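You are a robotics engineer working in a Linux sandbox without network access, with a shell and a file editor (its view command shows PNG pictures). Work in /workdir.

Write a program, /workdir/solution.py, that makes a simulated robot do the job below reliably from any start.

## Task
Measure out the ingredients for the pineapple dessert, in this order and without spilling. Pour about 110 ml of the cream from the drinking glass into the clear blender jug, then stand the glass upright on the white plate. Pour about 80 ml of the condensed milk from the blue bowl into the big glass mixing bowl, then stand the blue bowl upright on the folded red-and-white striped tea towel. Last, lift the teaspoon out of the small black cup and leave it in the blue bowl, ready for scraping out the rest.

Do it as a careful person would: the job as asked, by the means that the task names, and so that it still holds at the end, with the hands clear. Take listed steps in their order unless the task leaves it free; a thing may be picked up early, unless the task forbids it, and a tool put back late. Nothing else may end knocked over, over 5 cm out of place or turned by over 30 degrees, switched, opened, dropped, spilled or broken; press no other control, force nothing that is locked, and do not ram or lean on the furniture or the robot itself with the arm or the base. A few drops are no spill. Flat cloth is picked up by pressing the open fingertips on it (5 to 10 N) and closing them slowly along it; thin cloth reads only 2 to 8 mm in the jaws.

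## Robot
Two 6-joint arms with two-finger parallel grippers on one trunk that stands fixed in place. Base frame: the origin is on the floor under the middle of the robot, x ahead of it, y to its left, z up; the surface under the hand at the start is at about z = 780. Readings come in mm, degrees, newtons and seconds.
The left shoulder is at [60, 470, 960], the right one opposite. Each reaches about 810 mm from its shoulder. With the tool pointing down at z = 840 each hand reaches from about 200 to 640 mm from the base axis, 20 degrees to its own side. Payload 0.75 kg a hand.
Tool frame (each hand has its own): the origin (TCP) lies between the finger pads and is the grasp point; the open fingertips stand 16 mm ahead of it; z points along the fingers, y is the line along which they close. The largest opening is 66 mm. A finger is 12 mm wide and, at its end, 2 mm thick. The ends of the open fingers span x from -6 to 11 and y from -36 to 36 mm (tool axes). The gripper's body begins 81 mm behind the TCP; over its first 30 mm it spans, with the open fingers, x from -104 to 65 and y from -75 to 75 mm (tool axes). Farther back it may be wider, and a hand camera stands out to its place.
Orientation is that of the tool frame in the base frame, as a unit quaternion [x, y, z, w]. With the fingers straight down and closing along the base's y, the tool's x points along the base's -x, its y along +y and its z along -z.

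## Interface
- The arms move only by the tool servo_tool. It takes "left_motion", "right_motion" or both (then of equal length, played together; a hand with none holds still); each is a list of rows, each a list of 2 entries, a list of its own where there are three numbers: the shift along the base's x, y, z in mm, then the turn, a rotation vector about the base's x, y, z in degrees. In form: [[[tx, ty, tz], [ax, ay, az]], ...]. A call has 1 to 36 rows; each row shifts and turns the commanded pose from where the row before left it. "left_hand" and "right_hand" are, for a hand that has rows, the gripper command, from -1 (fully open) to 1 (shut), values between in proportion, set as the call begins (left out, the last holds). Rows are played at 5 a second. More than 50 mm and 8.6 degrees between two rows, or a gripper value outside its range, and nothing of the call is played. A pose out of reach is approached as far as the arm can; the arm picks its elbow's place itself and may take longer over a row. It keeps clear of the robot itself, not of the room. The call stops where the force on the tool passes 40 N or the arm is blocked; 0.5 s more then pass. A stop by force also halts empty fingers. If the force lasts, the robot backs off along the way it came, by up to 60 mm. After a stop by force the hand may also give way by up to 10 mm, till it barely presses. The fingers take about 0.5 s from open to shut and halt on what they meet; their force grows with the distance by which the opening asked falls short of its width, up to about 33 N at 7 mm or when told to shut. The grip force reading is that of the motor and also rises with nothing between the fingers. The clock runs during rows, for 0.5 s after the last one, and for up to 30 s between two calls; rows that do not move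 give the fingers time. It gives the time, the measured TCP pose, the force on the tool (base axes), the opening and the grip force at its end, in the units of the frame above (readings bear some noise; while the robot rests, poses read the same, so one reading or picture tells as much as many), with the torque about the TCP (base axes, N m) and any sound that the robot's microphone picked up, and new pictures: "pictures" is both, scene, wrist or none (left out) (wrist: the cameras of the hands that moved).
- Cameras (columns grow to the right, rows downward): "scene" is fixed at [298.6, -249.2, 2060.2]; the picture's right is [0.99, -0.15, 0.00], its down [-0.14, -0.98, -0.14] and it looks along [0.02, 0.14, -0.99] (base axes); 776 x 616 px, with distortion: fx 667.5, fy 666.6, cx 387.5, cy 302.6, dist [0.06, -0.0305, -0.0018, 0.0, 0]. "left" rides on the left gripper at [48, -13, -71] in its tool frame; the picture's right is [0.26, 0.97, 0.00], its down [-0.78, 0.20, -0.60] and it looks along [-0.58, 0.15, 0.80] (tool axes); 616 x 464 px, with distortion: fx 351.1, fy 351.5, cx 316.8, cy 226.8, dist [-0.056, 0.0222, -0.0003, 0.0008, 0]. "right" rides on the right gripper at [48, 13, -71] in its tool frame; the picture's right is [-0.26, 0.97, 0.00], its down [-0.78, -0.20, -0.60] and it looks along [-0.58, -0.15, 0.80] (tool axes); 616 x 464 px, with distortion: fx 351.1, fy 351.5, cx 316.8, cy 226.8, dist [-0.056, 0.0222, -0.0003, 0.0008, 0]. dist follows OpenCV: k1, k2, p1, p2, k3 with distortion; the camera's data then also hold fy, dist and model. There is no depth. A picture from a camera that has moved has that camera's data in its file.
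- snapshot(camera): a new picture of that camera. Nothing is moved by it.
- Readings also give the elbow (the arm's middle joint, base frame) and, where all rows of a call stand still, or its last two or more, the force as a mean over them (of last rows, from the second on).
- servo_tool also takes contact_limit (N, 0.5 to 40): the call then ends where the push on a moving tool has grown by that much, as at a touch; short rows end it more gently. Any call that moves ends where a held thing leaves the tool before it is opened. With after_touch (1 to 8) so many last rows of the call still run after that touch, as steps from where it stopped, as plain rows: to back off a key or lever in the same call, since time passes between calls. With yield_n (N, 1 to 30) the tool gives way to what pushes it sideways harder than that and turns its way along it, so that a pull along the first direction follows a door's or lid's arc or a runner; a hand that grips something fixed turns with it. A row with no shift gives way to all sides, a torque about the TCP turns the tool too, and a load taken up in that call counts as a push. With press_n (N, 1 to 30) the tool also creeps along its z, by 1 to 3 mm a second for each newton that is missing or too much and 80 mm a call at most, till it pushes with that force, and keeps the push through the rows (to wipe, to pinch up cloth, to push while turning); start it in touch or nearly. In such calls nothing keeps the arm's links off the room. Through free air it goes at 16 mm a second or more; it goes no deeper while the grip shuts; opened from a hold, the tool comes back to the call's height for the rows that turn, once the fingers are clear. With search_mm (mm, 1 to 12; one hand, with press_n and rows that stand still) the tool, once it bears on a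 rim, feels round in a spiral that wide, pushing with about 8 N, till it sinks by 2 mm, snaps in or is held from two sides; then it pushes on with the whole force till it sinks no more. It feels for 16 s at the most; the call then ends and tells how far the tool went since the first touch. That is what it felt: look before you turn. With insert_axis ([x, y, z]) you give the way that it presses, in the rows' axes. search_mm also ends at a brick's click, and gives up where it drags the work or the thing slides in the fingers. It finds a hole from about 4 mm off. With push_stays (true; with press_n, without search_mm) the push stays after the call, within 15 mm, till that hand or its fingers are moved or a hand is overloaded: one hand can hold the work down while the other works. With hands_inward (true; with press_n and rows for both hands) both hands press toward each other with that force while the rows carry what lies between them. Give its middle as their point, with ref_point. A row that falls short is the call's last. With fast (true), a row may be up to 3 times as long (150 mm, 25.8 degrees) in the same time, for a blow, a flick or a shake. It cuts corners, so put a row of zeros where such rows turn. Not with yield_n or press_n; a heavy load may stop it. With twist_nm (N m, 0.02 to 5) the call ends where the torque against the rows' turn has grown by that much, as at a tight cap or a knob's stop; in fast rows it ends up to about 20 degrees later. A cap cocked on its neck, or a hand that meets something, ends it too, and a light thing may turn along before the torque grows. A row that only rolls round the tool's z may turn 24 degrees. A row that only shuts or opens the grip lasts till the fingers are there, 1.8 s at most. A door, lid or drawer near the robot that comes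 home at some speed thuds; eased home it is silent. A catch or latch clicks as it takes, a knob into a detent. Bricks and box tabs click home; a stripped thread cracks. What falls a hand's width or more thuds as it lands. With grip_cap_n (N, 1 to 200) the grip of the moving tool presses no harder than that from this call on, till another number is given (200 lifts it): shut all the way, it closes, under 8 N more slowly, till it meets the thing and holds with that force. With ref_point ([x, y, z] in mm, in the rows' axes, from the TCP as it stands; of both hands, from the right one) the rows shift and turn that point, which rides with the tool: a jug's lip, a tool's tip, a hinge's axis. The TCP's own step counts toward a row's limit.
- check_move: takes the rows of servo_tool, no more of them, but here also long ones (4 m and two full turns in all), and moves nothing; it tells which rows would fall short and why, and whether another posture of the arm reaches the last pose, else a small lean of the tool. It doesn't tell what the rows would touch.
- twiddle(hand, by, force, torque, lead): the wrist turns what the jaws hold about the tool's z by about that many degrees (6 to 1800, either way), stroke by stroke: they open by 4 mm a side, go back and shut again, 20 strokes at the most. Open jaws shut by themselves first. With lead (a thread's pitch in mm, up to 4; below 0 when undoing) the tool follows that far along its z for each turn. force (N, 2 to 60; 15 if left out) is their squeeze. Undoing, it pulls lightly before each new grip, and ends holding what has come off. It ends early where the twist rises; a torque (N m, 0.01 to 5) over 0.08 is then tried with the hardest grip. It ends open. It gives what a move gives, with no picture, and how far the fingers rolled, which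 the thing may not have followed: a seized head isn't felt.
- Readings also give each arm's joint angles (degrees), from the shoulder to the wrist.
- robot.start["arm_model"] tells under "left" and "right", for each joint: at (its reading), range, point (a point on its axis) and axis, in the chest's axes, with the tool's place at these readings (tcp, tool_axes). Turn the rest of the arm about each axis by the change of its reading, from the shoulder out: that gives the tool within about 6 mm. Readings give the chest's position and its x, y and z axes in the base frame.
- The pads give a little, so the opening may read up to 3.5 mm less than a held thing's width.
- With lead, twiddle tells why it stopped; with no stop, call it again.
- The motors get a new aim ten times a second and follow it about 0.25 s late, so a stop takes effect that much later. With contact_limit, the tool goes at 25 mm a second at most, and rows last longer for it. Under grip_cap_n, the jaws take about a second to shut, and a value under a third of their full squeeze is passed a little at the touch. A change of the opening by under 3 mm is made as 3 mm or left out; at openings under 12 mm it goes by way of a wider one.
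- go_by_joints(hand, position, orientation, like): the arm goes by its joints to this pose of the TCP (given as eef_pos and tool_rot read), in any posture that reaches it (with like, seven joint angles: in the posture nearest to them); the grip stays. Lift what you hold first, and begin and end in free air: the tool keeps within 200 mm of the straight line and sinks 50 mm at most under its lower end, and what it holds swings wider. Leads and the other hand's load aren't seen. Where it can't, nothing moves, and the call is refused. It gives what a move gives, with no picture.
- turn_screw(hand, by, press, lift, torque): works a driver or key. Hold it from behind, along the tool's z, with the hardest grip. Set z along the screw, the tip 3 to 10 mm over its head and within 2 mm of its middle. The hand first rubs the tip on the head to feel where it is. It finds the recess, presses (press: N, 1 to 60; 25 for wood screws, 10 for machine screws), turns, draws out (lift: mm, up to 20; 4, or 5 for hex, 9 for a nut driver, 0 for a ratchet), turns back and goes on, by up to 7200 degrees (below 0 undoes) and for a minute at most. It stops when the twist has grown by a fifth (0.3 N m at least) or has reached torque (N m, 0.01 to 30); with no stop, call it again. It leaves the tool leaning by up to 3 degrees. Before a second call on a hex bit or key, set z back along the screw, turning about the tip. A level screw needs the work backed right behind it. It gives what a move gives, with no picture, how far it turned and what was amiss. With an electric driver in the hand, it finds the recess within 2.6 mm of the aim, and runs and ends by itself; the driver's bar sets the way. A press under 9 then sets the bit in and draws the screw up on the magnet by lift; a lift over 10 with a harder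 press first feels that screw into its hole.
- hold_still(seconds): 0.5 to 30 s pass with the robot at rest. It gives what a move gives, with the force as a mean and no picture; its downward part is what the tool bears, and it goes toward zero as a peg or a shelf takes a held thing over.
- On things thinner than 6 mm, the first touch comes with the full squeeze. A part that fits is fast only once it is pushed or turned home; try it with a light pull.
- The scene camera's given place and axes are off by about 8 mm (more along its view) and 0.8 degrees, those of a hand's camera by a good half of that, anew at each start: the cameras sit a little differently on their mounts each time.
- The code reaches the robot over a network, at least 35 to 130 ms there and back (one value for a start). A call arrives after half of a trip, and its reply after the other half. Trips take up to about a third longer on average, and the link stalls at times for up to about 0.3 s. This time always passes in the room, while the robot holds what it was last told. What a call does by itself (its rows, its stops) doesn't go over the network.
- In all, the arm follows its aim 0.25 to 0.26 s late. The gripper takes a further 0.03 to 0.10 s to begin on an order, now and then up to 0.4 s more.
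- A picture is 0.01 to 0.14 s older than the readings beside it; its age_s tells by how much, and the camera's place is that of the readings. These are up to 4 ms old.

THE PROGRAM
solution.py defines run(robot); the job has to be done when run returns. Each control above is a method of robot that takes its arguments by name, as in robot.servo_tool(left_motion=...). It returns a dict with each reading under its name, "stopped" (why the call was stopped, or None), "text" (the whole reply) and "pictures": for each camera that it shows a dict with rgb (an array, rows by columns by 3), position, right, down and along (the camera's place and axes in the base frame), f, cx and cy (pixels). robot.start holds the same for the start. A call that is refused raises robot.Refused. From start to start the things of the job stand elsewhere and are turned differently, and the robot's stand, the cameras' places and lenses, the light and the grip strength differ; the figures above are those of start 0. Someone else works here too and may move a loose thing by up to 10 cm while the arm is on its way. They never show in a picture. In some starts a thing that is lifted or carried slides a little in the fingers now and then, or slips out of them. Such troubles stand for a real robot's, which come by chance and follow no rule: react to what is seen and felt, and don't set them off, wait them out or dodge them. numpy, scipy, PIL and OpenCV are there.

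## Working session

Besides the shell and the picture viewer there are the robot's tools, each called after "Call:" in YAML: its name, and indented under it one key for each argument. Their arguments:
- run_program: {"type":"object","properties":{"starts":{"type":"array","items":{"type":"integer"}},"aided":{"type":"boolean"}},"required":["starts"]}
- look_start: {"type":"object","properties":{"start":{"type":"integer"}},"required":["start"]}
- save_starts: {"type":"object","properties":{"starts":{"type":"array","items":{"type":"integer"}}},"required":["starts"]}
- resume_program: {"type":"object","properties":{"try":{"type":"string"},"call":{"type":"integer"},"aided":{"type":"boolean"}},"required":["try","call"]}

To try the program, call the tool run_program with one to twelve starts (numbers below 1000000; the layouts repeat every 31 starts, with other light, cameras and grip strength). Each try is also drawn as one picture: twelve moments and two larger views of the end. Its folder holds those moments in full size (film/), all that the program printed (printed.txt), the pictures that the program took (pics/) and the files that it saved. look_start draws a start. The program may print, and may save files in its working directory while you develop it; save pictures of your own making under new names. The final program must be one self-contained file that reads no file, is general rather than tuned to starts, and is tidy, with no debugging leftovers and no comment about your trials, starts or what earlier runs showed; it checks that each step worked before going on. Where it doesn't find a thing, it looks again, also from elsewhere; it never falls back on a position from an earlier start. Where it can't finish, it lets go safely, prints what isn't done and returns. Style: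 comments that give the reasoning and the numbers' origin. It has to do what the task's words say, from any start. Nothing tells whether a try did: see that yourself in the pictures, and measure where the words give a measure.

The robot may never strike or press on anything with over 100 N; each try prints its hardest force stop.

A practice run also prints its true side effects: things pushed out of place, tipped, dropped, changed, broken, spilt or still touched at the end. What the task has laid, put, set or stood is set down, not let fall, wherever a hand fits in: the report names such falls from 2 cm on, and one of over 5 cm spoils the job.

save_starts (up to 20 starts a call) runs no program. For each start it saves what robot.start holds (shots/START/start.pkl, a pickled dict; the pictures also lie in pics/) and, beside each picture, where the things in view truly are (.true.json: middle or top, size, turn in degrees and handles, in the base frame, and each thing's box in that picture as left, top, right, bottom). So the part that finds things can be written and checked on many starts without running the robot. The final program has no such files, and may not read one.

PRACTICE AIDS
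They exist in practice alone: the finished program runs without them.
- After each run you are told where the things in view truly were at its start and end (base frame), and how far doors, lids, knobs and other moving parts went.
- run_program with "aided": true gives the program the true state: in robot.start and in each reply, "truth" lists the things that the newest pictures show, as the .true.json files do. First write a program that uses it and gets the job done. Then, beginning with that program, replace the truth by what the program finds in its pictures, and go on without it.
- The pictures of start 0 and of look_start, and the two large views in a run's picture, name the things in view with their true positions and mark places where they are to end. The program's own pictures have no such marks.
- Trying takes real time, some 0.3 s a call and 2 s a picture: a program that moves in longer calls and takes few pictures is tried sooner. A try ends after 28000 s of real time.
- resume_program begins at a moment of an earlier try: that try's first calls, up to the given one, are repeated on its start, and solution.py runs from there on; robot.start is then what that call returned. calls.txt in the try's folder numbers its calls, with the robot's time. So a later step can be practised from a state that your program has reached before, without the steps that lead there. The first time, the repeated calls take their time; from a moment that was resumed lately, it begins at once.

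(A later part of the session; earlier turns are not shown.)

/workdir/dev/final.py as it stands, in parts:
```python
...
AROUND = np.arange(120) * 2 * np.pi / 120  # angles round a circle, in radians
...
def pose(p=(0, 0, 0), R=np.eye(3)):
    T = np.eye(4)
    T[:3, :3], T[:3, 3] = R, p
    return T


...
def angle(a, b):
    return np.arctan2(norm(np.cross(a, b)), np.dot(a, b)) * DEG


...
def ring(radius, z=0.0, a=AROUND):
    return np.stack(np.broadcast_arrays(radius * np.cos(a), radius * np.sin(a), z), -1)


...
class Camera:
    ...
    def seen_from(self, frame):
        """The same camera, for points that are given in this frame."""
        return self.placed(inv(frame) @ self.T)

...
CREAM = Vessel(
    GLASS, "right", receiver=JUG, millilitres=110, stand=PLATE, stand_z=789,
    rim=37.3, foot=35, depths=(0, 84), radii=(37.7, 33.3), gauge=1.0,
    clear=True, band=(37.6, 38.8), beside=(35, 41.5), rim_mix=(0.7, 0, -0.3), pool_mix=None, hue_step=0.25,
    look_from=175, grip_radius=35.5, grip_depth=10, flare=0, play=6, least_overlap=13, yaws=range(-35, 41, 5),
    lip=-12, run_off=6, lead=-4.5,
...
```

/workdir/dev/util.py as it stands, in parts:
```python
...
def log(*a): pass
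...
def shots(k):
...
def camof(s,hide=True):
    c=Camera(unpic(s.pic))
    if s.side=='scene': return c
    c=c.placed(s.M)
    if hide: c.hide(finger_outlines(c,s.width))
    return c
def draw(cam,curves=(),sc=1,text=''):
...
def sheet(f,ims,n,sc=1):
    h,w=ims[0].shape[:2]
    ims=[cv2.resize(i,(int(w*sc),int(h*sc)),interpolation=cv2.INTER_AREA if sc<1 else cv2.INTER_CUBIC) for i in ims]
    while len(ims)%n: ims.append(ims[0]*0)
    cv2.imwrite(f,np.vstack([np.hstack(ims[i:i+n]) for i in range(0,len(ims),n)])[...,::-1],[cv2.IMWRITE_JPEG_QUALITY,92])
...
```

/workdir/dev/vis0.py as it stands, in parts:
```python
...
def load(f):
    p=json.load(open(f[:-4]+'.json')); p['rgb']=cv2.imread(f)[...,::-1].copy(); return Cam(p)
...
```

```bash
cd /workdir; sed -n 1200,1630p dev/final.py
```

```text
            error, room.places[thing] = (place - room.places[thing]) * [1, 1, 0], place
            if norm(error) < 15:
                room.correct(error)
                return
            # A large difference may also mean that the vessel has been moved: it counts only if it has not.
            room.park(self.hand)
            room.survey([thing])
            if norm(room.places[thing] - place) < 6:
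                room.correct(error)
        raise Trouble(f"the cameras disagree about the {thing.name}")

    def pick(self):
        hand, vessel, V = self.hand, self.vessel, self.facing()
        self.room.travel(hand, self.view_of(V, vessel.look_from))
        V = hand.close_in(V, vessel.grip, lambda V: self.sight_standing(V)[0], self.thing.name)
        self.home, self.in_hand = V[:3, 3], inv(vessel.grip())
        hand.shut_on(self.thing.name, apply(self.in_hand, vessel.outline()))
        # The vessel settles in the fingers as they take its weight: see how, and right it.
        self.bring(raised(V, 35), 8, 12)
        self.check_hold()
        self.bring(raised(V, 40), 8, 8)

    # -- The held vessel --

    def bring(self, V, pace, within):
        self.hand.reach(V @ inv(self.in_hand), pace, within)

    def carry(self, V):
        self.room.carry(self.hand, V @ inv(self.in_hand), self.room.obstacles(self.thing))

    def check_hold(self):
        """See how the vessel hangs in the fingers now; returns the level."""
        vessel, hand, sightings = self.vessel, self.hand, []
        V, obstacles = upright(self.held_at[:3, 3], yaw_of(self.held_at)), self.room.obstacles(self.thing)
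        for shift, seconds in ((None, 5), (-35 * X, 5), (35 * Y, 12), (-35 * Y, 20)):
            if shift is not None:  # look again, against another background if there is room
                aside = raised(V @ pose(shift), 10)
                free = merit(hand.side, [aside @ inv(self.in_hand)], obstacles, hand.width, hand.held) > 8
                self.bring(aside if free else V, 4, 8)
            hand.wait(seconds)  # for the liquid to calm down and run off the wall
            seen = sight_vessel(vessel, hand.look(), self.in_hand, hand.up, False, self.levels)
            if seen.rim_seen and seen.pool_seen:
                sightings.append(seen)
            # An edge behind the glass can only make the pool look too wide, and so too high: after pouring from the
            # glass, take the lower of two readings.
            if len(sightings) == (2 if self.tipped and vessel.clear else 1):
                break
        if not sightings:
            raise Unseen(f"cannot see how the {self.thing.name} hangs")
        seen = max(sightings, key=lambda seen: seen.level)
        self.in_hand = squared(seen.V)
        hand.held = apply(self.in_hand, vessel.outline())
        return seen.level

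    def check_overlap(self):
        """A vessel that has slid is put down and gripped afresh; the fingertips stand 16 mm ahead of the TCP."""
        if -apply(inv(self.in_hand), 16 * Z)[2] < self.vessel.least_overlap:
            raise Trouble(f"the {self.thing.name} has slid too far out of the fingers")

    def uncovering(self, target):
        """The nearest pose of the held vessel that leaves the fixed camera a free view of target."""
        hand, obstacles = self.hand, self.room.obstacles(self.thing)
        V, place = upright(self.held_at[:3, 3], yaw_of(self.held_at)), self.room.places[target]
        eye = np.array(self.room.robot.start["pictures"]["scene"]["position"])

        def merit_of(shift):
            T = pose(shift) @ V @ inv(self.in_hand)
            centres, radii = hand.bulk(T)
            scale = (eye[2] - place[2]) / (eye[2] - centres[:, 2])  # casts each ball down to the target's height
            free = (norm(eye + (centres - eye) * scale[:, None] - place, axis=1) - radii * scale).min() - target.radius
            return min(merit(hand.side, [T], obstacles, hand.width, hand.held), 30, free + 10) - norm(shift) / 30

        shifts = [r * heading(a) + h * Z for r in range(90, 291, 50) for a in range(0, 360, 30) for h in (0, 70)]
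        return pose(best_of(shifts, merit_of, f"uncover the {target.name}")) @ V

    def hover(self, target, plan):
        """Carry the vessel to the pose that plan() gives, and see that target is still below; returns the pose."""
        room = self.room
        # The glass is left out: it is either in the hand or on the plate, where its pattern does not show.
        room.spot(room.scene(), [thing for thing in room.places if thing not in (self.thing, GLASS)])
        for _ in range(4):
            place, goal = room.places[target], plan()
            self.carry(goal)
            hidden = room.spot(room.scene(), [target], target.in_view)
            if hidden:
                self.carry(self.uncovering(target))
                room.survey([target])
            if norm(room.places[target] - place) < 10:
                self.carry(goal)
                return goal
        raise Trouble(f"the {target.name} does not stay in place")

    # -- Pouring --

    def pouring_pose(self, yaw, tilt):
        """The lip 5 mm short of the receiver's middle, and the vessel's lowest point 32 mm over its rim.

        That leaves 1 cm if the hand is 2 cm lower than it reads.
        """
        vessel = self.vessel
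        V = turn(Z, yaw + vessel.lip) @ turn(Y, tilt) @ pose(-vessel.rim * X) @ turn(Z, -vessel.lip)
        lowest = apply(V, vessel.outline())[:, 2].min()
        return pose(self.room.places[vessel.receiver] - 5 * heading(yaw + vessel.lip) + (32 - lowest) * Z) @ V

    def plan_pouring(self):
        """The upright pose over the receiver from which the whole tilt has most margin."""
        tilts = np.linspace(0, self.vessel.tilt_keeping(self.keep) - self.lead, 6)
        yaw = self.best_yaw(lambda yaw: [self.pouring_pose(yaw, tilt) @ inv(self.in_hand) for tilt in tilts], "tilt")
        return self.pouring_pose(yaw, 0)

    def tip(self, yaw, tilt):
        """Tilt about the lip, let the liquid run off and right the vessel; returns the tilt read."""
        vessel, hand = self.vessel, self.hand

        def sweep(start, end, pace, lift=0):  # pace in degrees a row
            shares = np.r_[0, eased(int(abs(end - start) / pace * np.pi / 2) + 1)]
            way = [raised(self.pouring_pose(yaw, start + (end - start) * s), lift * s) for s in shares]
            hand.trace([V @ inv(self.in_hand) for V in way], still=1)

        # Briskly while nothing can run yet, then at 5 degrees a second, and the last 2 degrees by feedback.
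        dry = min(self.brim_tilt, tilt) - 8
        self.bring(self.pouring_pose(yaw, 0), 8, 4)
        sweep(0, dry, 3)
        self.bring(self.pouring_pose(yaw, dry), 6, 4)
        sweep(dry, tilt - 2, 1)
        for _ in range(4):
            V = self.held_at
            rest = tilt - angle(V[:3, 2], Z)
            if rest < 0.15:
                break
            lip, axis = pose(apply(V, vessel.rim * heading(vessel.lip))), unit(np.cross(Z, V[:3, 2]))
            hand.follow([lip @ turn(axis, rest * s) @ inv(lip) @ hand.at for s in eased(3)], still=2)
        hand.wait(vessel.run_off)
        reached = angle(self.held_at[:3, 2], Z)
        sweep(tilt, 0, 3, lift=15)  # the joints' friction makes the hand lag low as it rises
        self.bring(self.pouring_pose(yaw, 0), 8, 4)
        return reached

    def pour(self):
        """Pour in stages, since too much cannot be taken back; each stage calibrates the tilt of the next."""
        vessel, final = self.vessel, self.vessel.tilt_keeping(self.keep)
        self.check_overlap()
        self.hover(vessel.receiver, self.plan_pouring)
        self.check_hold()
        # A degree is about 4 ml of cream or 9 ml of milk. The first stage stays back by the 3.5 degrees that the tilt
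        # may be misread, and a later one by a quarter of the way that is left, or by what it may still be off.
        for doubt in (3.5, 1.2, 0.3, 0, 0, 0):
            if self.poured:
                break
            self.check_overlap()
            if self.room.has_moved(vessel.receiver):
                self.hover(vessel.receiver, self.plan_pouring)
            before, yaw = self.short, yaw_of(self.plan_pouring())  # it may have swivelled in the fingers
            reserve = np.clip((final - self.brim_tilt) / 4, doubt, 3.5)
            self.tipped = True
            reached = self.tip(yaw, final - reserve - self.lead)
            self.hand.wait(24)  # the film on the wall looks like the pool until it has run down
            self.level, self.tipped = self.check_hold(), False
            if before - self.short > 3:
                self.lead = self.brim_tilt - reached
            else:  # nothing to speak of has run, so the level tells nothing: go farther by what 8 ml take
                self.lead -= vessel.tilt_keeping(self.keep - 8) - final
            self.lead = np.clip(self.lead, -10, 10)  # more than arm and lip can explain would be a misreading

    # -- Setting down --

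    def plan_standing(self, place):
        """The vessel's pose 60 mm over where it is to stand with its rim at place."""

        def poses_at(yaw):
            V = upright(place, yaw)
            return [raised(V, height) @ inv(self.in_hand) for height in (0, 60)] + self.handling(V)

        return raised(upright(place, self.best_yaw(poses_at, "set down", self.vessel.stand)), 60)

    def set_down(self, above):
        """From the pose `above` down until the vessel stands; then let go and rise along the wall."""
        hand, grip = self.hand, self.vessel.grip
        with suppress(Unseen):  # the last sighting will do, as the surface is found by touch
            self.check_hold()
        self.bring(raised(above, -40), 8, 3)  # 20 mm short, for the readings' error
        hand.lower_until_borne(55)
        self.room.places[self.thing] = self.held_at[:3, 3]
        hand.release()
        hand.reach(hand.at @ inv(grip()) @ grip(60), 10, 12)

    def stand(self):
        vessel = self.vessel

        def plan():
            return self.plan_standing(np.r_[self.room.places[vessel.stand][:2], vessel.stand_z + vessel.height])

        self.set_down(self.hover(vessel.stand, plan))

    def on_stand(self):
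        """Whether the vessel is within 35 mm of its stand's middle, which keeps all of its foot on the flat part."""
        room, stand = self.room, self.vessel.stand
        room.park(self.hand)
        camera = room.scene()
        camera.hide([camera.project(room.places[self.thing] + self.vessel.outline())])
        room.spot(camera, [stand], 0.3)
        return norm((room.places[self.thing] - room.places[stand])[:2]) < 35

    # -- The whole step --

    def take_stock(self):
        """Read the level of the standing vessel; the first reading sets how much is to stay in it."""
        vessel = self.vessel
        if self.keep is None:
            self.room.survey([self.thing, vessel.receiver, vessel.stand])
            self.locate()
            self.keep = vessel.volume(self.level) - vessel.millilitres
        else:
            short, splashed = self.short, self.fell and not self.tipped
            self.inspect()
            if splashed:  # what has left the vessel in a fall is not in the receiver
                self.keep -= max(short - self.short, 0)
        self.fell = False

    def recover(self):
        """After any trouble: put the vessel back if it is still held, and clear the hand."""
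        if self.hand.held is not None:
            above = self.plan_standing(self.home)
            self.carry(above)
            self.set_down(above)
        self.room.withdraw(self.hand)
        self.room.spot(self.room.scene(), [self.thing])

    def run(self):
        """Every attempt begins with a look at the standing vessel, which also checks the attempt before it."""
        vessel, troubled = self.vessel, False
        for _ in range(ATTEMPTS):
            try:
                if troubled:
                    self.recover()
                troubled = False
                self.take_stock()
                if self.short < 0.1 * vessel.millilitres and self.on_stand():  # "about" is taken as within a tenth
                    print(f"Poured {vessel.millilitres - self.short:.0f} ml from the {self.thing.name}.")
                    return
                self.pick()
                if not self.poured:
                    self.pour()
                self.stand()
            except Trouble as trouble:
                print(f"Trying again: {trouble}.")
                troubled = True
                if isinstance(trouble, Dropped):  # it has landed somewhere below; the cameras tell where
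                    self.fell, self.room.places[self.thing] = True, np.r_[self.held_at[:2, 3], self.thing.top]
        raise Trouble(f"too many attempts with the {self.thing.name}")


class Teaspoon:
    """Lifts the teaspoon out of the cup and leaves it in the blue bowl, with the hand that placed the bowl."""

    def __init__(self, room, bowl):
        self.room, self.bowl, self.hand = room, bowl, bowl.hand

    def obstacles(self):
        """As the room's, but the cup without the room kept for the spoon."""
        return self.room.obstacles(CUP) + [(*self.room.places[CUP][:2], *CUP.solids[0])]

    def find(self, left_at):
        """The spoon's pose: leaning in the cup or, if it has left the fingers over left_at, lying near there."""
        self.room.survey([CUP])
        self.room.spot(self.room.scene(), [PAN, MIXING_BOWL, JUG])
        # In the cup it leans at 40 degrees, with its belly 16 mm beyond the middle and 51 mm below the rim.
        cup = self.room.places[CUP]
        leaning = [spoon_pose(cup - 16 * heading(b) - 51 * Z, b, 40) for b in range(0, 360, 4)]
        for camera in self.room.views():
            score, S = find_spoon(camera, leaning, 12, 2)
            if score < 0.6 and left_at is not None:
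                lying = [spoon_pose(left_at - 70 * heading(b), b, -4) for b in range(0, 360, 6)]
                score, S = find_spoon(camera, lying, 200, 3)
            if score >= 0.6:  # four votes in five
                return S
        raise Unseen("cannot find the teaspoon")

    def sight(self, S, reach=20):
        """The pose of the spoon expected at S, from the hand's camera."""
        camera = self.hand.look().seen_from(inv(self.hand.at))
        score, S = find_spoon(camera, [swung(S, b) for b in range(-12, 13, 4)], reach, 1.5)
        if score < 0.55:
            raise Unseen("cannot make out the teaspoon")
        return fit_spoon(camera, S)

    def pick(self, S):
        """Pinch the handle by its edges and draw the spoon out; returns its pose in the tool frame."""
        hand, lying = self.hand, S[2, 3] < TABLE + 30
        if lying:  # from above; the fingers stop short and then feel for the worktop
            angles = product(range(60, 121, 15), (0, 180))
            grips = [pose(30 * Z) @ turn(Y, -pitch) @ turn(Z, flip) @ pose(-22 * Z) for pitch, flip in angles]
        else:  # steeper than the handle to clear the mixing bowl, and rolled about it where reach is short
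            angles = product(range(20, 41, 5), range(-20, 21, 10))
            grips = [pose((-2, 0, 17)) @ turn(Z, roll) @ turn(Y, -pitch) for pitch, roll in angles]
        out = 80 * Z - 30 * S[:3, 2] * [1, 1, 0]  # up and a little back, so that the head leaves the cup's far wall

        def view(G):
            return hand.view(S @ G @ turn(Y, 15), apply(S, 20 * Z), 200)

        def merit_of(G):  # other things being equal, the grip that is squarest to the handle
            poses = [view(G), S @ G @ pose(-55 * Z), S @ G, pose(out) @ S @ G]
            return merit(hand.side, poses, self.obstacles(), HALF_OPEN) - 20 * abs(G[0, 1]) - 10 * abs(G[0, 2])

        G = best_of(grips, merit_of, "grip the teaspoon")
        self.room.travel(hand, view(G))
        S = hand.close_in(self.sight(S, 60), lambda back: G @ pose(-back * Z), self.sight, "teaspoon")
        if lying:
            hand.lower_until_borne(25)
        in_hand = inv(hand.at) @ S
        hand.shut_on("teaspoon", apply(in_hand, SPOON))
        hand.reach(pose(out) @ hand.at, 10, 10)
        return in_hand

    def sight_bowl(self):
        """Note where the bowl stands now, and return the picture in the bowl's frame."""
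        hand, camera = self.hand, self.hand.look()
        seen = sight_vessel(MILK, camera, inv(hand.at) @ pose(self.room.places[BOWL]), hand.up, True)
        if not seen.rim_seen:
            raise Unseen("cannot make out the blue bowl")
        self.room.places[BOWL] = apply(hand.at, seen.V[:3, 3])
        return camera.seen_from(seen.V)

    def lay(self, in_hand):
        """Lay the head on the bowl's floor and the handle on its rim."""
        hand, room = self.hand, self.room

        def laid(bearing, slope):
            # The belly 3 mm over the floor and 13 mm beyond its middle; at 28 degrees the handle just clears the rim.
            return spoon_pose(room.places[BOWL] - 13 * heading(bearing) - 51 * Z, bearing, slope) @ inv(in_hand)

        def merit_of(option):  # the flatter the spoon, the less it drops; no joint should go a long way round
            T = laid(*option)
            margin = merit(hand.side, [raised(T, 75), T, T @ pose(-50 * Z)], room.obstacles(BOWL, TOWEL), 50)
            turning = np.abs(joints(hand.side, T) - joints(hand.side, hand.at)).max()
            return margin - (option[1] - 28) - max(turning - 90, 0) / 2

        option = None
        for _ in range(3):  # until the hand's camera finds the bowl below
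            place = room.places[BOWL]
            if option is None or merit_of(option) < 10:
                option = best_of(product(range(0, 360, 10), (28, 32, 36)), merit_of, "lay down the teaspoon")
            room.carry(hand, raised(laid(*option), 75), self.obstacles())  # the head 24 mm over the rim
            self.sight_bowl()
            if norm(room.places[BOWL] - place) < 25:
                break
        for height in (40, 12):
            hand.reach(raised(laid(*option), height), 10, 4)
            with suppress(Unseen):  # close up, only a part of the rim is in the picture
                self.sight_bowl()
        hand.reach(laid(*option), 6, 4)
        hand.release()
        hand.play([], opening=50, still=2)  # room for the handle to roll as it settles
        hand.reach(raised(hand.at @ pose(-50 * Z), 25), 10, 15)

    def in_bowl(self):
        self.room.travel(self.hand, self.bowl.view_of(self.bowl.facing(), MILK.look_from))
        return crosses_rim(self.sight_bowl())

    def recover(self):
        """After any trouble: get clear, with the spoon if it is still held."""
        if self.hand.held is None:
            self.room.withdraw(self.hand)
        else:
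            self.hand.reach(raised(self.hand.at, 40), 10, 15)
            self.room.spot(self.room.scene(), [BOWL], BOWL.in_view)

    def run(self):
        """Once the spoon has left the fingers, every attempt begins with a look whether it lies in the bowl."""
        hand, left_at, troubled = self.hand, None, False
        for _ in range(ATTEMPTS):
            try:
                if troubled:
                    self.recover()
                troubled = False
                if hand.held is None:
                    done = left_at is not None and self.in_bowl()
                    self.room.park(hand)
                    if done:
                        return
                    in_hand = self.pick(self.find(left_at))
                self.lay(in_hand)
                left_at = np.r_[hand.at[:2, 3], TABLE]
            except Trouble as trouble:
                print(f"Trying again: {trouble}.")
                troubled = True
                if isinstance(trouble, Dropped):
                    left_at = np.r_[hand.at[:2, 3], TABLE]
        raise Trouble("too many attempts with the teaspoon")


def let_go(room, step):
    """Put back what is held or, failing that, set it on whatever is below; then clear the hand."""
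    hand = step.hand
    with suppress(Trouble):
        step.recover()
    if hand.held is not None:
        with suppress(Trouble):
            for height in (20, -20):  # the joints' friction has to be turned round before a touch can be felt
                hand.reach(raised(hand.at, height), 6, 10)
            hand.lower_until_borne(350)  # from over the jug down to the worktop
        with suppress(Trouble):
            room.withdraw(hand)


def run(robot):
    room = Room(robot)
    milk = Portion(room, MILK)
    steps = [
        (Portion(room, CREAM), "pouring the cream into the jug and standing the glass on the plate"),
        (milk, "pouring the condensed milk into the mixing bowl and standing the blue bowl on the towel"),
        (Teaspoon(room, milk), "leaving the teaspoon in the blue bowl"),
    ]
    try:
        for hand in room.hands.values():
            room.park(hand)
        room.survey([GLASS, JUG, PLATE, BOWL, MIXING_BOWL, TOWEL, CUP])
        room.spot(room.scene(), [PAN])
        while steps:
            steps[0][0].run()
            steps.pop(0)
        print("Done.")
    except (Trouble, robot.Refused) as trouble:
        print(f"Stopped: {trouble}.")
        with suppress(robot.Refused):
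            let_go(room, steps[0][0])
        for _, description in steps:
            print(f"Not done: {description}.")
```

```bash
cd /workdir; cat dev/util.py dev/hooks.py dev/x_tilt.py dev/t27.py; cat dev/src/z_dbg.py; ls runs | tail -20
```

```text
import glob,pickle,json,sys,time
exec(open('/workdir/dev/final.py').read())
np.set_printoptions(precision=1,suppress=True,linewidth=220)
def log(*a): pass
def rundir(k): return sorted(glob.glob(f'/workdir/runs/{k}*' if '_' not in k else f'/workdir/runs/{k}'))[0]
def unpic(p): return dict(p,rgb=cv2.imdecode(p['rgb'],1))
class Shot: pass
def shots(k):
    LOG,NOTES=pickle.load(open(rundir(k)+'/log.pkl','rb')); st=LOG[0]['reply']
    M={s:fit_mount(s,Camera(unpic(st['pictures'][s])),st[s+'_width']) for s in('left','right')}; out=[]; last=st
    for i,e in enumerate(LOG):
        r=e['reply']
        if 'time_s' in r: last=r
        for c,p in r['pictures'].items():
            s=Shot(); s.i=i+1; s.side=c; s.where=e['where']; s.pic=p; s.t=last['time_s']; s.last=last; s.truth={t['name']:t for t in r.get('truth',[])}
            s.notes=[n[1:] for n in NOTES if n[0]==i+1]
            if c!='scene':
                s.T=pose(last[c+'_eef_pos'],Rotation.from_quat(last[c+'_tool_rot']).as_matrix()); s.width=last[c+'_width']; s.M=M[c]
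            out.append(s)
    return out
def camof(s,hide=True):
    c=Camera(unpic(s.pic))
    if s.side=='scene': return c
    c=c.placed(s.M)
    if hide: c.hide(finger_outlines(c,s.width))
    return c
def draw(cam,curves=(),sc=1,text=''):
    im=cv2.resize(np.nan_to_num(cam.rgb,nan=60).astype(np.uint8),None,fx=sc,fy=sc,interpolation=cv2.INTER_CUBIC)
    cols=[(255,0,0),(0,255,0),(255,0,255),(255,255,0),(0,0,255)]
    for i,c in enumerate(curves):
        uv=cam.project(c) if c.shape[-1]==3 else c
        for u,v in uv:
            if np.isfinite(u) and abs(u)<5000 and abs(v)<5000: cv2.circle(im,(int(round((u+.5)*sc-.5)),int(round((v+.5)*sc-.5))),1,cols[i%5],-1)
    cv2.putText(im,text,(5,im.shape[0]-10),0,.7,(255,255,0),2)
    return im
def sheet(f,ims,n,sc=1):
    h,w=ims[0].shape[:2]
    ims=[cv2.resize(i,(int(w*sc),int(h*sc)),interpolation=cv2.INTER_AREA if sc<1 else cv2.INTER_CUBIC) for i in ims]
    while len(ims)%n: ims.append(ims[0]*0)
    cv2.imwrite(f,np.vstack([np.hstack(ims[i:i+n]) for i in range(0,len(ims),n)])[...,::-1],[cv2.IMWRITE_JPEG_QUALITY,92])
def overlay(s,v,d,hide=False,sc=1):
    c=camof(s,hide).seen_from(d['V']); u=d['up']@d['V'][:3,:3]
    return draw(c,[ring(v.rim,0,AROUND[::2])]+([v.shore(d['level'],-u[:2]/u[2],AROUND[::2])] if d['level'] else []),sc,'#%d %.1f'%(s.i,d['level']))
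def _wrap():
    g=globals()
    def where(n=2): return _sys._getframe(n).f_code.co_name
    sv=g['sight_vessel']
    def sight_vessel(vessel,camera,V,up,standing,levels=None):
        seen=sv(vessel,camera,V,up,standing,levels)
        if standing: log('standing',seen,vessel.volume(seen.level))
        else: log('held',seen,vessel.volume(seen.level),-apply(inv(seen.V),16*Z)[2])
        return seen
    g['sight_vessel']=sight_vessel
    bo=g['best_of']
    def best_of(options,merit_of,purpose):
        o=bo(options,merit_of,purpose); log('best',purpose,merit_of(o),o if np.ndim(o)<2 else ''); return o
    g['best_of']=best_of
    m=g['match']
    def match(camera,pattern,centre,reach,in_view):
        p,s=m(camera,pattern,centre,reach,in_view)
        if where(3)=='spot': log('spot',_sys._getframe(2).f_locals['thing'].name,p,s,where(4))
        return p,s
    g['match']=match
    fs=g['find_spoon']
    def find_spoon(*a):
        s,S=fs(*a); log('spoon',s,S[:3,3],-S[:3,2]*DEG); return s,S
    g['find_spoon']=find_spoon
    tip=Portion.tip
    def tip2(s,yaw,tilt):
        log('before',s.short,'lead',s.lead); r=tip(s,yaw,tilt); s._r=(r,s.short); return r
    Portion.tip=tip2
    ch=Portion.check_hold
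    def check_hold(s):
        lev=ch(s)
        if s.tipped and where()=='pour':
            sh=s.vessel.volume(lev)-s.keep; log('stage',s._r[0],'poured',s._r[1]-sh,'short',sh,'lead',s.vessel.tilt_keeping(s.vessel.volume(lev))-s._r[0])
        return lev
    Portion.check_hold=check_hold
    ts=Portion.take_stock
    def take_stock(s):
        a=None if s.keep is None else s.short; ts(s)
        if a is not None: log('RESULT',s.thing.name,s.vessel.millilitres-a,s.vessel.millilitres-s.short)
    Portion.take_stock=take_stock
_wrap()
def _x():
    w=Hand.wait; br=Portion.bring
    def wait(s,sec):
        if _sys._getframe(1).f_code.co_name=='tip':
            s.look(); log('tilted',0,s.at,s._p.in_hand); w(s,sec); s.look(); log('tilted',1,s.at,s._p.in_hand); w(s,10); s.look(); log('tilted',2,s.at,s._p.in_hand)
        else: w(s,sec)
    def bring(s,V,pace,within):
        br(s,V,pace,within); s.hand._p=s
        if pace==6: s.hand.look(); log('tilted',-1,s.hand.at,s.in_hand)
    Hand.wait=wait; Portion.bring=bring
    def stand(s): raise SystemError('enough')
    Portion.stand=stand
    Portion.recover=stand
_x()
_log=log
def log(*a):
    if a[0] in('tilted',): _NOTES.append((len(_LOG),a[0],list(a[1:])))
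    elif a[0] in ('spot','best','standing'): _NOTES.append((len(_LOG), a[0], [x.__dict__ if isinstance(x, Sighting) else x for x in a[1:]]))
    else: _log(*a)
from util import *
for k in sys.argv[1:]:
  for d in sorted(glob.glob(f'/workdir/runs/{k}*')):
    LOG,NOTES=pickle.load(open(d+'/log.pkl','rb')); print('==',d.split('/')[-1]); N={}
    for n in NOTES: N.setdefault(n[0],[]).append(n[1:])
    row=[]; h=None
    for i,e in enumerate(LOG):
        r=e['reply']
        if 'tip' in e['where'] and ('right_motion' in e['kw'] or (e['call']=='hold_still' and r['right_width']<30)):
            row.append(('H' if e['call']=='hold_still' else '')+'%.1f'%r['right_width'])
        for n,a in N.get(i+1,[]):
            if n=='held' and a[0]['rim_share']>.5:
                z=a[0]['V'][:3,2]; h=(np.arctan2(z[0],-z[2])*DEG,np.arcsin(z[1])*DEG)
            if n=='before': h0=h
            if n=='stage' and row: print('  lead %5.1f tilt %.0f pitch %.0f>%.0f side %4.1f>%4.1f N %.0f'%(a[6],a[0],h0[0],h[0],h0[1],h[1],LOG[i-1]['reply'].get('right_gripper_force',0)),' '.join(row)); row=[]


# ---------------- development hooks ----------------
import pickle as _pickle, traceback as _tb, sys as _sys
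np.set_printoptions(precision=1, suppress=True, linewidth=220)
_LOG = []; _NOTES = []
def _fmt(a):
    if isinstance(a, (float, np.floating)): return '%.2f' % a
    if isinstance(a, Sighting): return 'p %s ax %s lev %.2f up %s share %.2f %.2f' % (a.V[:3, 3], a.V[:3, 2] * DEG, a.level, a.up * DEG, a.rim_share, a.pool_share)
    if isinstance(a, (list, tuple)): return '[' + ' '.join(map(_fmt, a)) + ']'
    return str(a)
def log(*a):
    print('#%d' % len(_LOG), *map(_fmt, a)); _NOTES.append((len(_LOG), a[0], [x.__dict__ if isinstance(x, Sighting) else x for x in a[1:]]))
class _Proxy:
    def __init__(s, robot): s._r = robot; s.start = robot.start; s.Refused = robot.Refused; s._keep('start', {}, robot.start)
    def _keep(s, name, kw, r):
        f = _sys._getframe(2); where = []
        while f and f.f_code.co_name not in ('run', '<module>'): where.append(f.f_code.co_name); f = f.f_back
        e = {k: v for k, v in r.items() if k != 'pictures'}
        e['pictures'] = {c: dict(p, rgb=cv2.imencode('.png', p['rgb'])[1]) for c, p in (r.get('pictures') or {}).items()}
        _LOG.append(dict(call=name, kw=kw, reply=e, where='<'.join(where)))
        if r.get('stopped'): print('#%d STOPPED' % len(_LOG), r['stopped'])
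        for l in r.get('text', '').split('\n'):
            if 'sound' in l or 'reach' in l: print('#%d' % len(_LOG), l[:200])
    def __getattr__(s, name):
        def call(**kw):
            r = getattr(s._r, name)(**kw); s._keep(name, kw, r); return r
        return call
_run = run
def run(robot):
    try: _run(_Proxy(robot))
    except Exception: _tb.print_exc(file=_sys.stdout)
    _pickle.dump((_LOG, _NOTES), open('log.pkl', 'wb'))
023_start48
023_start49
023_start53
023_start62
024_start64
024_start66
024_start67
024_start68
024_start70
024_start72
024_start73
024_start76
024_start77
024_start81
024_start82
024_start83
025_start70
025_start72
025_start81
025_start82
```

```bash
cd /workdir/dev; cat > t28.py <<'EOF'
from util import *
ims=[]
for k in sys.argv[1:]:
    S=shots(k); print('==',k)
    for s in S:
        for n,a in s.notes:
            if n=='tilted':
                g=[t for nm,t in s.truth.items() if 'drinking' in nm or 'glass' in nm and 'mix' not in nm]
                at,ih=a[1],a[2]
                print(s.i,a[0],'tilt read %.1f'%angle((at@ih)[:3,2],Z),'w',s.width,[{k:v for k,v in t.items() if k not in('box','handles')} for t in g])
                c=camof(s,False).seen_from(ih)
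                ims.append(draw(c,[ring(CREAM.rim,0,AROUND[::2])],1,'%s #%d ph%d'%(k[-2:],s.i,a[0])))
            if n=='stage': print('stage',a)
sheet('s.jpg',ims,4,0.8)
EOF
python3 t28.py 025_start81 025_start82
```

```text
== 025_start81
42 -1 tilt read 41.4 w 5.8 [{'name': 'drinking glass', 'centre': [295.0, -103.0, 1088.0], 'size': [79.0, 79.0, 92.0], 'yaw': 128.0, 'tilt': 37, 'foot_top_z': [1021.0, 1155.0]}]
46 0 tilt read 72.0 w 5.7 [{'name': 'drinking glass', 'centre': [294.0, -101.0, 1069.0], 'size': [79.0, 79.0, 92.0], 'yaw': 109.0, 'tilt': 65, 'foot_top_z': [1003.0, 1135.0]}]
48 1 tilt read 72.2 w 5.5 [{'name': 'drinking glass', 'centre': [294.0, -102.0, 1069.0], 'size': [79.0, 79.0, 92.0], 'yaw': 109.0, 'tilt': 65, 'foot_top_z': [1002.0, 1135.0]}]
50 2 tilt read 72.3 w 5.5 [{'name': 'drinking glass', 'centre': [295.0, -102.0, 1068.0], 'size': [79.0, 79.0, 92.0], 'yaw': 109.0, 'tilt': 65, 'foot_top_z': [1002.0, 1135.0]}]
stage [np.float64(72.30006341712115), 'poured', np.float64(71.11988591449895), 'short', np.float64(38.88011408550105), 'lead', np.float64(-9.9032075632689)]
65 -1 tilt read 55.0 w 5.0 [{'name': 'drinking glass', 'centre': [288.0, -103.0, 1078.0], 'size': [79.0, 79.0, 92.0], 'yaw': 117.0, 'tilt': 54, 'foot_top_z': [1008.0, 1147.0]}]
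69 0 tilt read 79.1 w 5.0 [{'name': 'drinking glass', 'centre': [289.0, -104.0, 1072.0], 'size': [79.0, 79.0, 92.0], 'yaw': 89.0, 'tilt': 78, 'foot_top_z': [1010.0, 1133.0]}]
71 1 tilt read 79.2 w 5.0 [{'name': 'drinking glass', 'centre': [290.0, -104.0, 1071.0], 'size': [79.0, 79.0, 92.0], 'yaw': 89.0, 'tilt': 78, 'foot_top_z': [1010.0, 1132.0]}]
73 2 tilt read 79.4 w 5.0 [{'name': 'drinking glass', 'centre': [290.0, -104.0, 1071.0], 'size': [79.0, 79.0, 92.0], 'yaw': 89.0, 'tilt': 78, 'foot_top_z': [1009.0, 1132.0]}]
stage [np.float64(79.36505980823046), 'poured', np.float64(63.868752554577256), 'short', np.float64(-24.988638469076207), 'lead', np.float64(-0.8624143548394017)]
== 025_start82
56 -1 tilt read 36.2 w 5.4 [{'name': 'drinking glass', 'centre': [383.0, -44.0, 1084.0], 'size': [79.0, 79.0, 92.0], 'yaw': 144.0, 'tilt': 31, 'foot_top_z': [1024.0, 1144.0]}]
60 0 tilt read 65.2 w 5.4 [{'name': 'drinking glass', 'centre': [379.0, -44.0, 1080.0], 'size': [79.0, 79.0, 92.0], 'yaw': 138.0, 'tilt': 60, 'foot_top_z': [1020.0, 1140.0]}]
62 1 tilt read 65.3 w 5.4 [{'name': 'drinking glass', 'centre': [379.0, -44.0, 1079.0], 'size': [79.0, 79.0, 92.0], 'yaw': 138.0, 'tilt': 60, 'foot_top_z': [1019.0, 1140.0]}]
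64 2 tilt read 65.5 w 5.4 [{'name': 'drinking glass', 'centre': [380.0, -45.0, 1078.0], 'size': [79.0, 79.0, 92.0], 'yaw': 138.0, 'tilt': 60, 'foot_top_z': [1018.0, 1139.0]}]
stage [np.float64(65.51050433051596), 'poured', np.float64(72.95949526662436), 'short', np.float64(37.04050473337564), 'lead', np.float64(-8.559045859030967)]
83 -1 tilt read 49.3 w 4.3 [{'name': 'drinking glass', 'centre': [378.0, -44.0, 1079.0], 'size': [79.0, 79.0, 92.0], 'yaw': 141.0, 'tilt': 46, 'foot_top_z': [1016.0, 1142.0]}]
87 0 tilt read 71.1 w 4.3 [{'name': 'drinking glass', 'centre': [379.0, -42.0, 1078.0], 'size': [79.0, 79.0, 92.0], 'yaw': 133.0, 'tilt': 67, 'foot_top_z': [1020.0, 1136.0]}]
89 1 tilt read 71.3 w 4.3 [{'name': 'drinking glass', 'centre': [379.0, -42.0, 1076.0], 'size': [79.0, 79.0, 92.0], 'yaw': 133.0, 'tilt': 67, 'foot_top_z': [1018.0, 1134.0]}]
91 2 tilt read 71.6 w 4.3 [{'name': 'drinking glass', 'centre': [379.0, -42.0, 1074.0], 'size': [79.0, 79.0, 92.0], 'yaw': 132.0, 'tilt': 67, 'foot_top_z': [1016.0, 1133.0]}]
stage [np.float64(71.61716334143597), 'poured', np.float64(33.788719497512076), 'short', np.float64(3.251785235863565), 'lead', np.float64(-8.249939809557908)]
```

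View /workdir/dev/s.jpg

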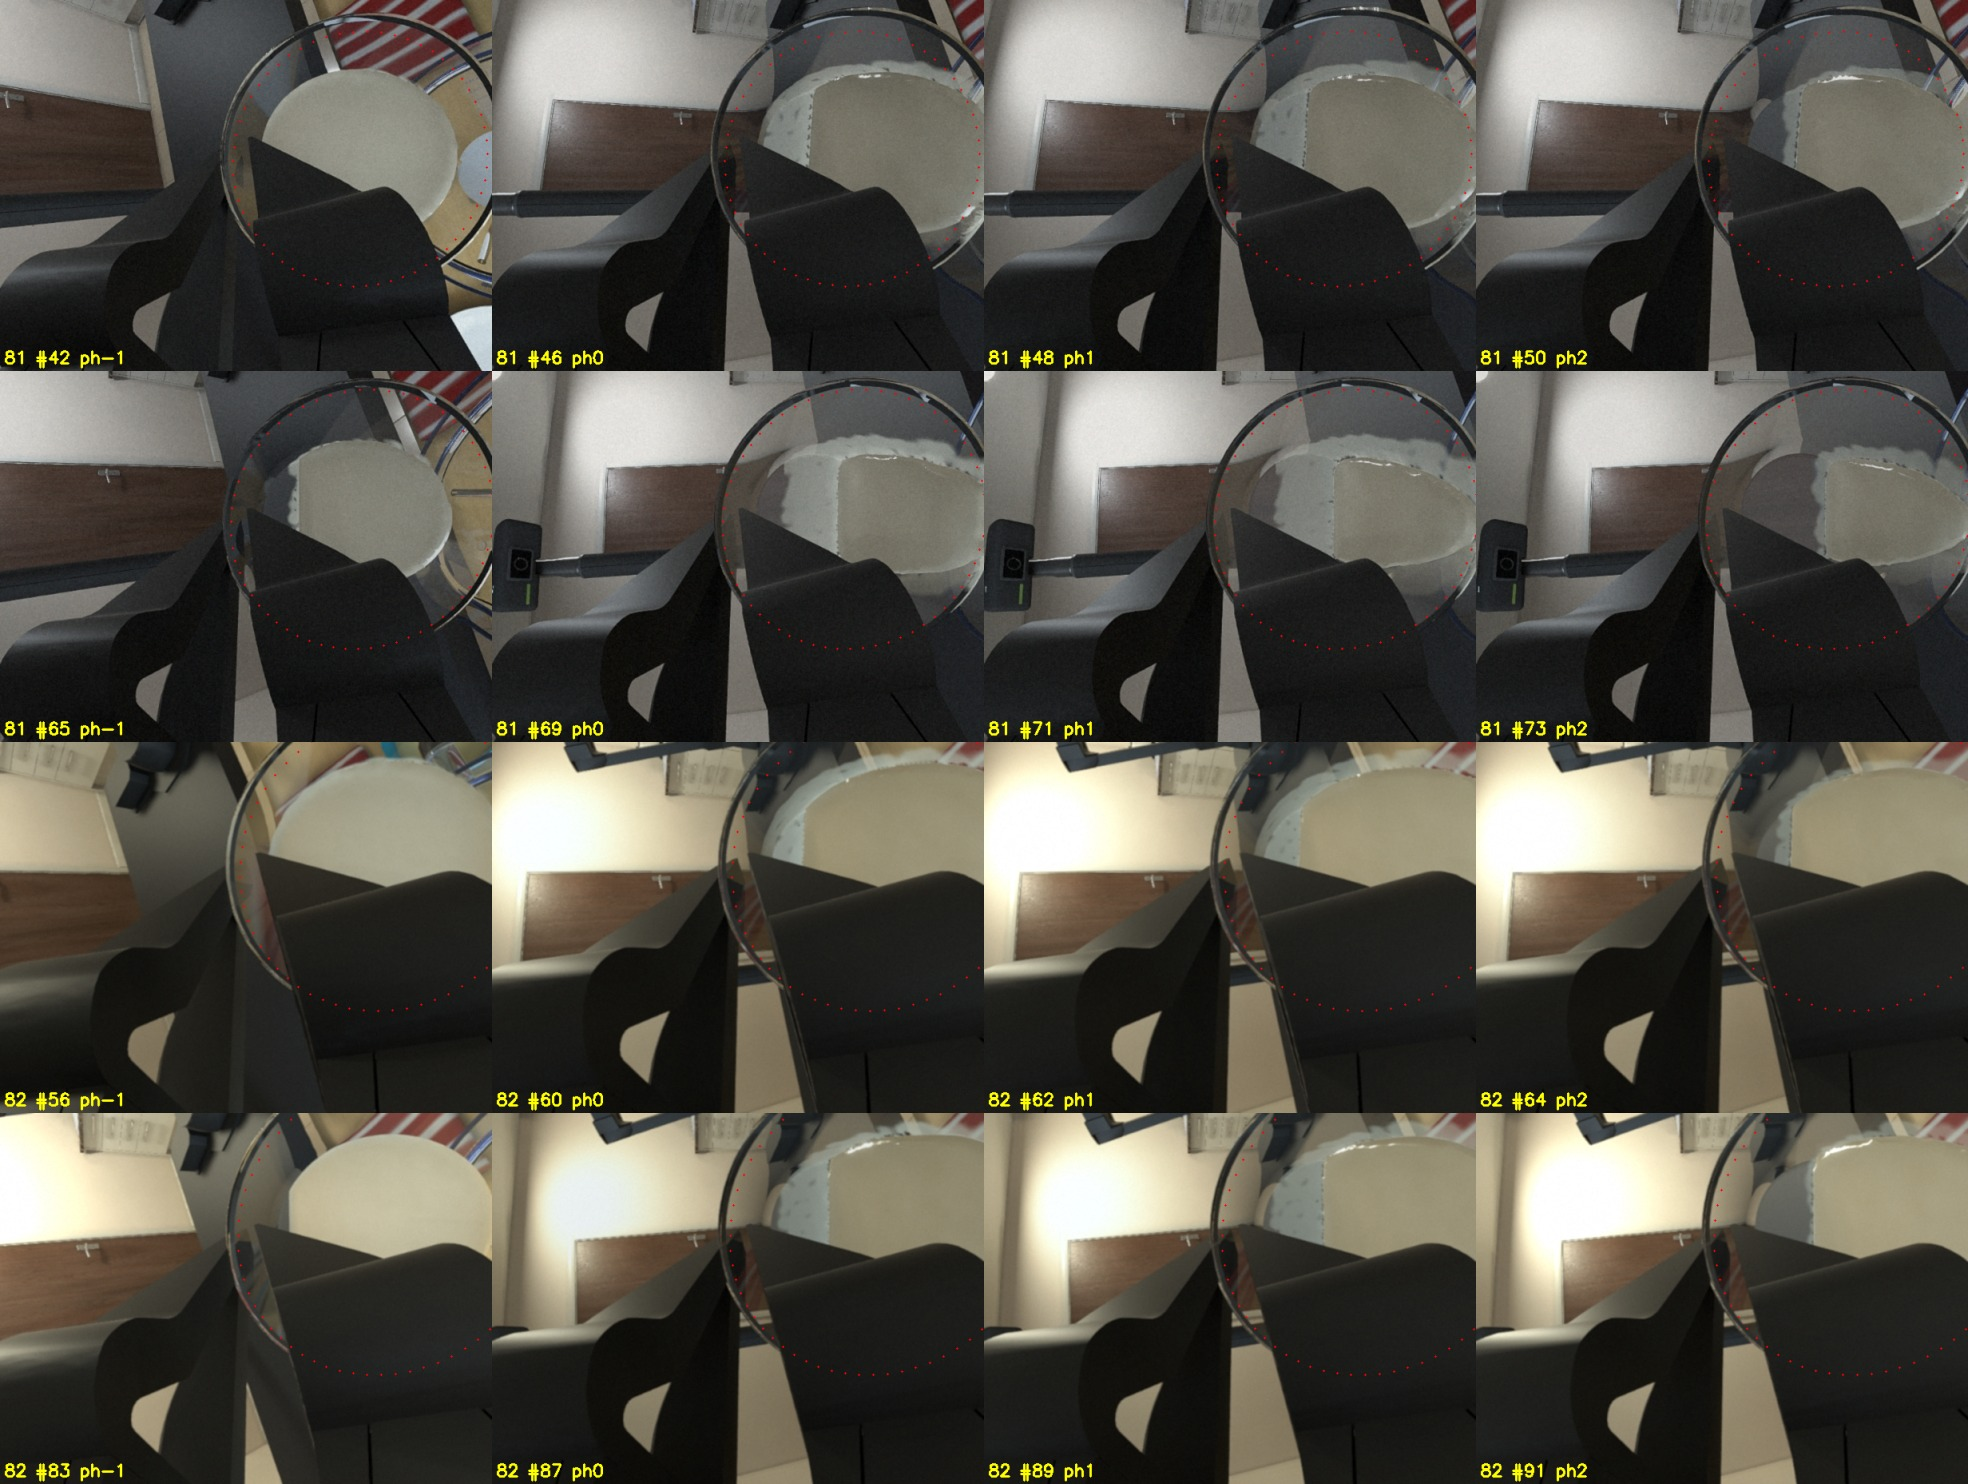

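```bash
cd /workdir/dev; cat > t29.py <<'EOF'
from util import *
# per stage: lead with pre-hold and with post-hold
out=[]
for k in sys.argv[1:]:
  for d in sorted(glob.glob(f'/workdir/runs/{k}*')):
    LOG,NOTES=pickle.load(open(d+'/log.pkl','rb')); print('==',d.split('/')[-1]); N={}
    for n in NOTES: N.setdefault(n[0],[]).append(n[1:])
    holds=[]; peak=None; side=None; rows=[]
    for i,e in enumerate(LOG):
        r=e['reply']
        if 'tip' in e['where']:
            if 'right_motion' in e['kw']: side='right'
            if 'left_motion' in e['kw']: side='left'
            if e['call']=='hold_still':
                peak=pose(r[side+'_eef_pos'],Rotation.from_quat(r[side+'_tool_rot']).as_matrix()); w=r[side+'_width']
                g=[t for t in (LOG[i+1]['reply'].get('truth') or []) if t['name']=='drinking glass']
        for n,a in N.get(i+1,[]):
            if n=='held' and a[0]['rim_share']>.42 and a[0]['pool_share']>.55: holds.append((i,a[0],a[2] if len(a)>2 else 0))
            if n=='before': pre=holds[-1]; pre2=holds[-2:]; i0=i; short0=a[0]; used=a[2]
            if n=='stage':
                post=[h for h in holds if h[0]>i0]; p=max(post,key=lambda h:h[1]['level'])
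                if rows and rows[-1]['side']==side and rows[-1]['i']>pre[0]-3: pre=rows[-1]['post']
                t0=angle((peak@pre[1]['V'])[:3,2],Z); t1=[angle((peak@h[1]['V'])[:3,2],Z) for h in post]; tp=angle((peak@p[1]['V'])[:3,2],Z)
                print('  %5s short %6.1f>%6.1f used %5.1f lead_pre %5.1f lead_post %5.1f  (post all %s) overlap %.0f>%.0f w %.1f tilt %.0f %s'%(side,short0,a[4],used,a[6],a[6]+t0-tp,np.array(t0)-t1,pre[2],p[2],w,a[0],g[0]['tilt'] if g else ''))
                rows.append(dict(side=side,i=i,post=p,pre=a[6],lpost=a[6]+t0-tp,s0=short0,s1=a[4],used=used,run=d))
    out+=rows
pickle.dump(out,open('stages.pkl','wb'))
EOF
python3 t29.py 023 024 025 | grep -v left
```

```text
== 023_start40Traceback (most recent call last):
  File "/workdir/dev/t29.py", line 21, in <module>
    post=[h for h in holds if h[0]>i0]; p=max(post,key=lambda h:h[1]['level'])
                                   ^^
NameError: name 'i0' is not defined. Did you mean: 'i'?
```

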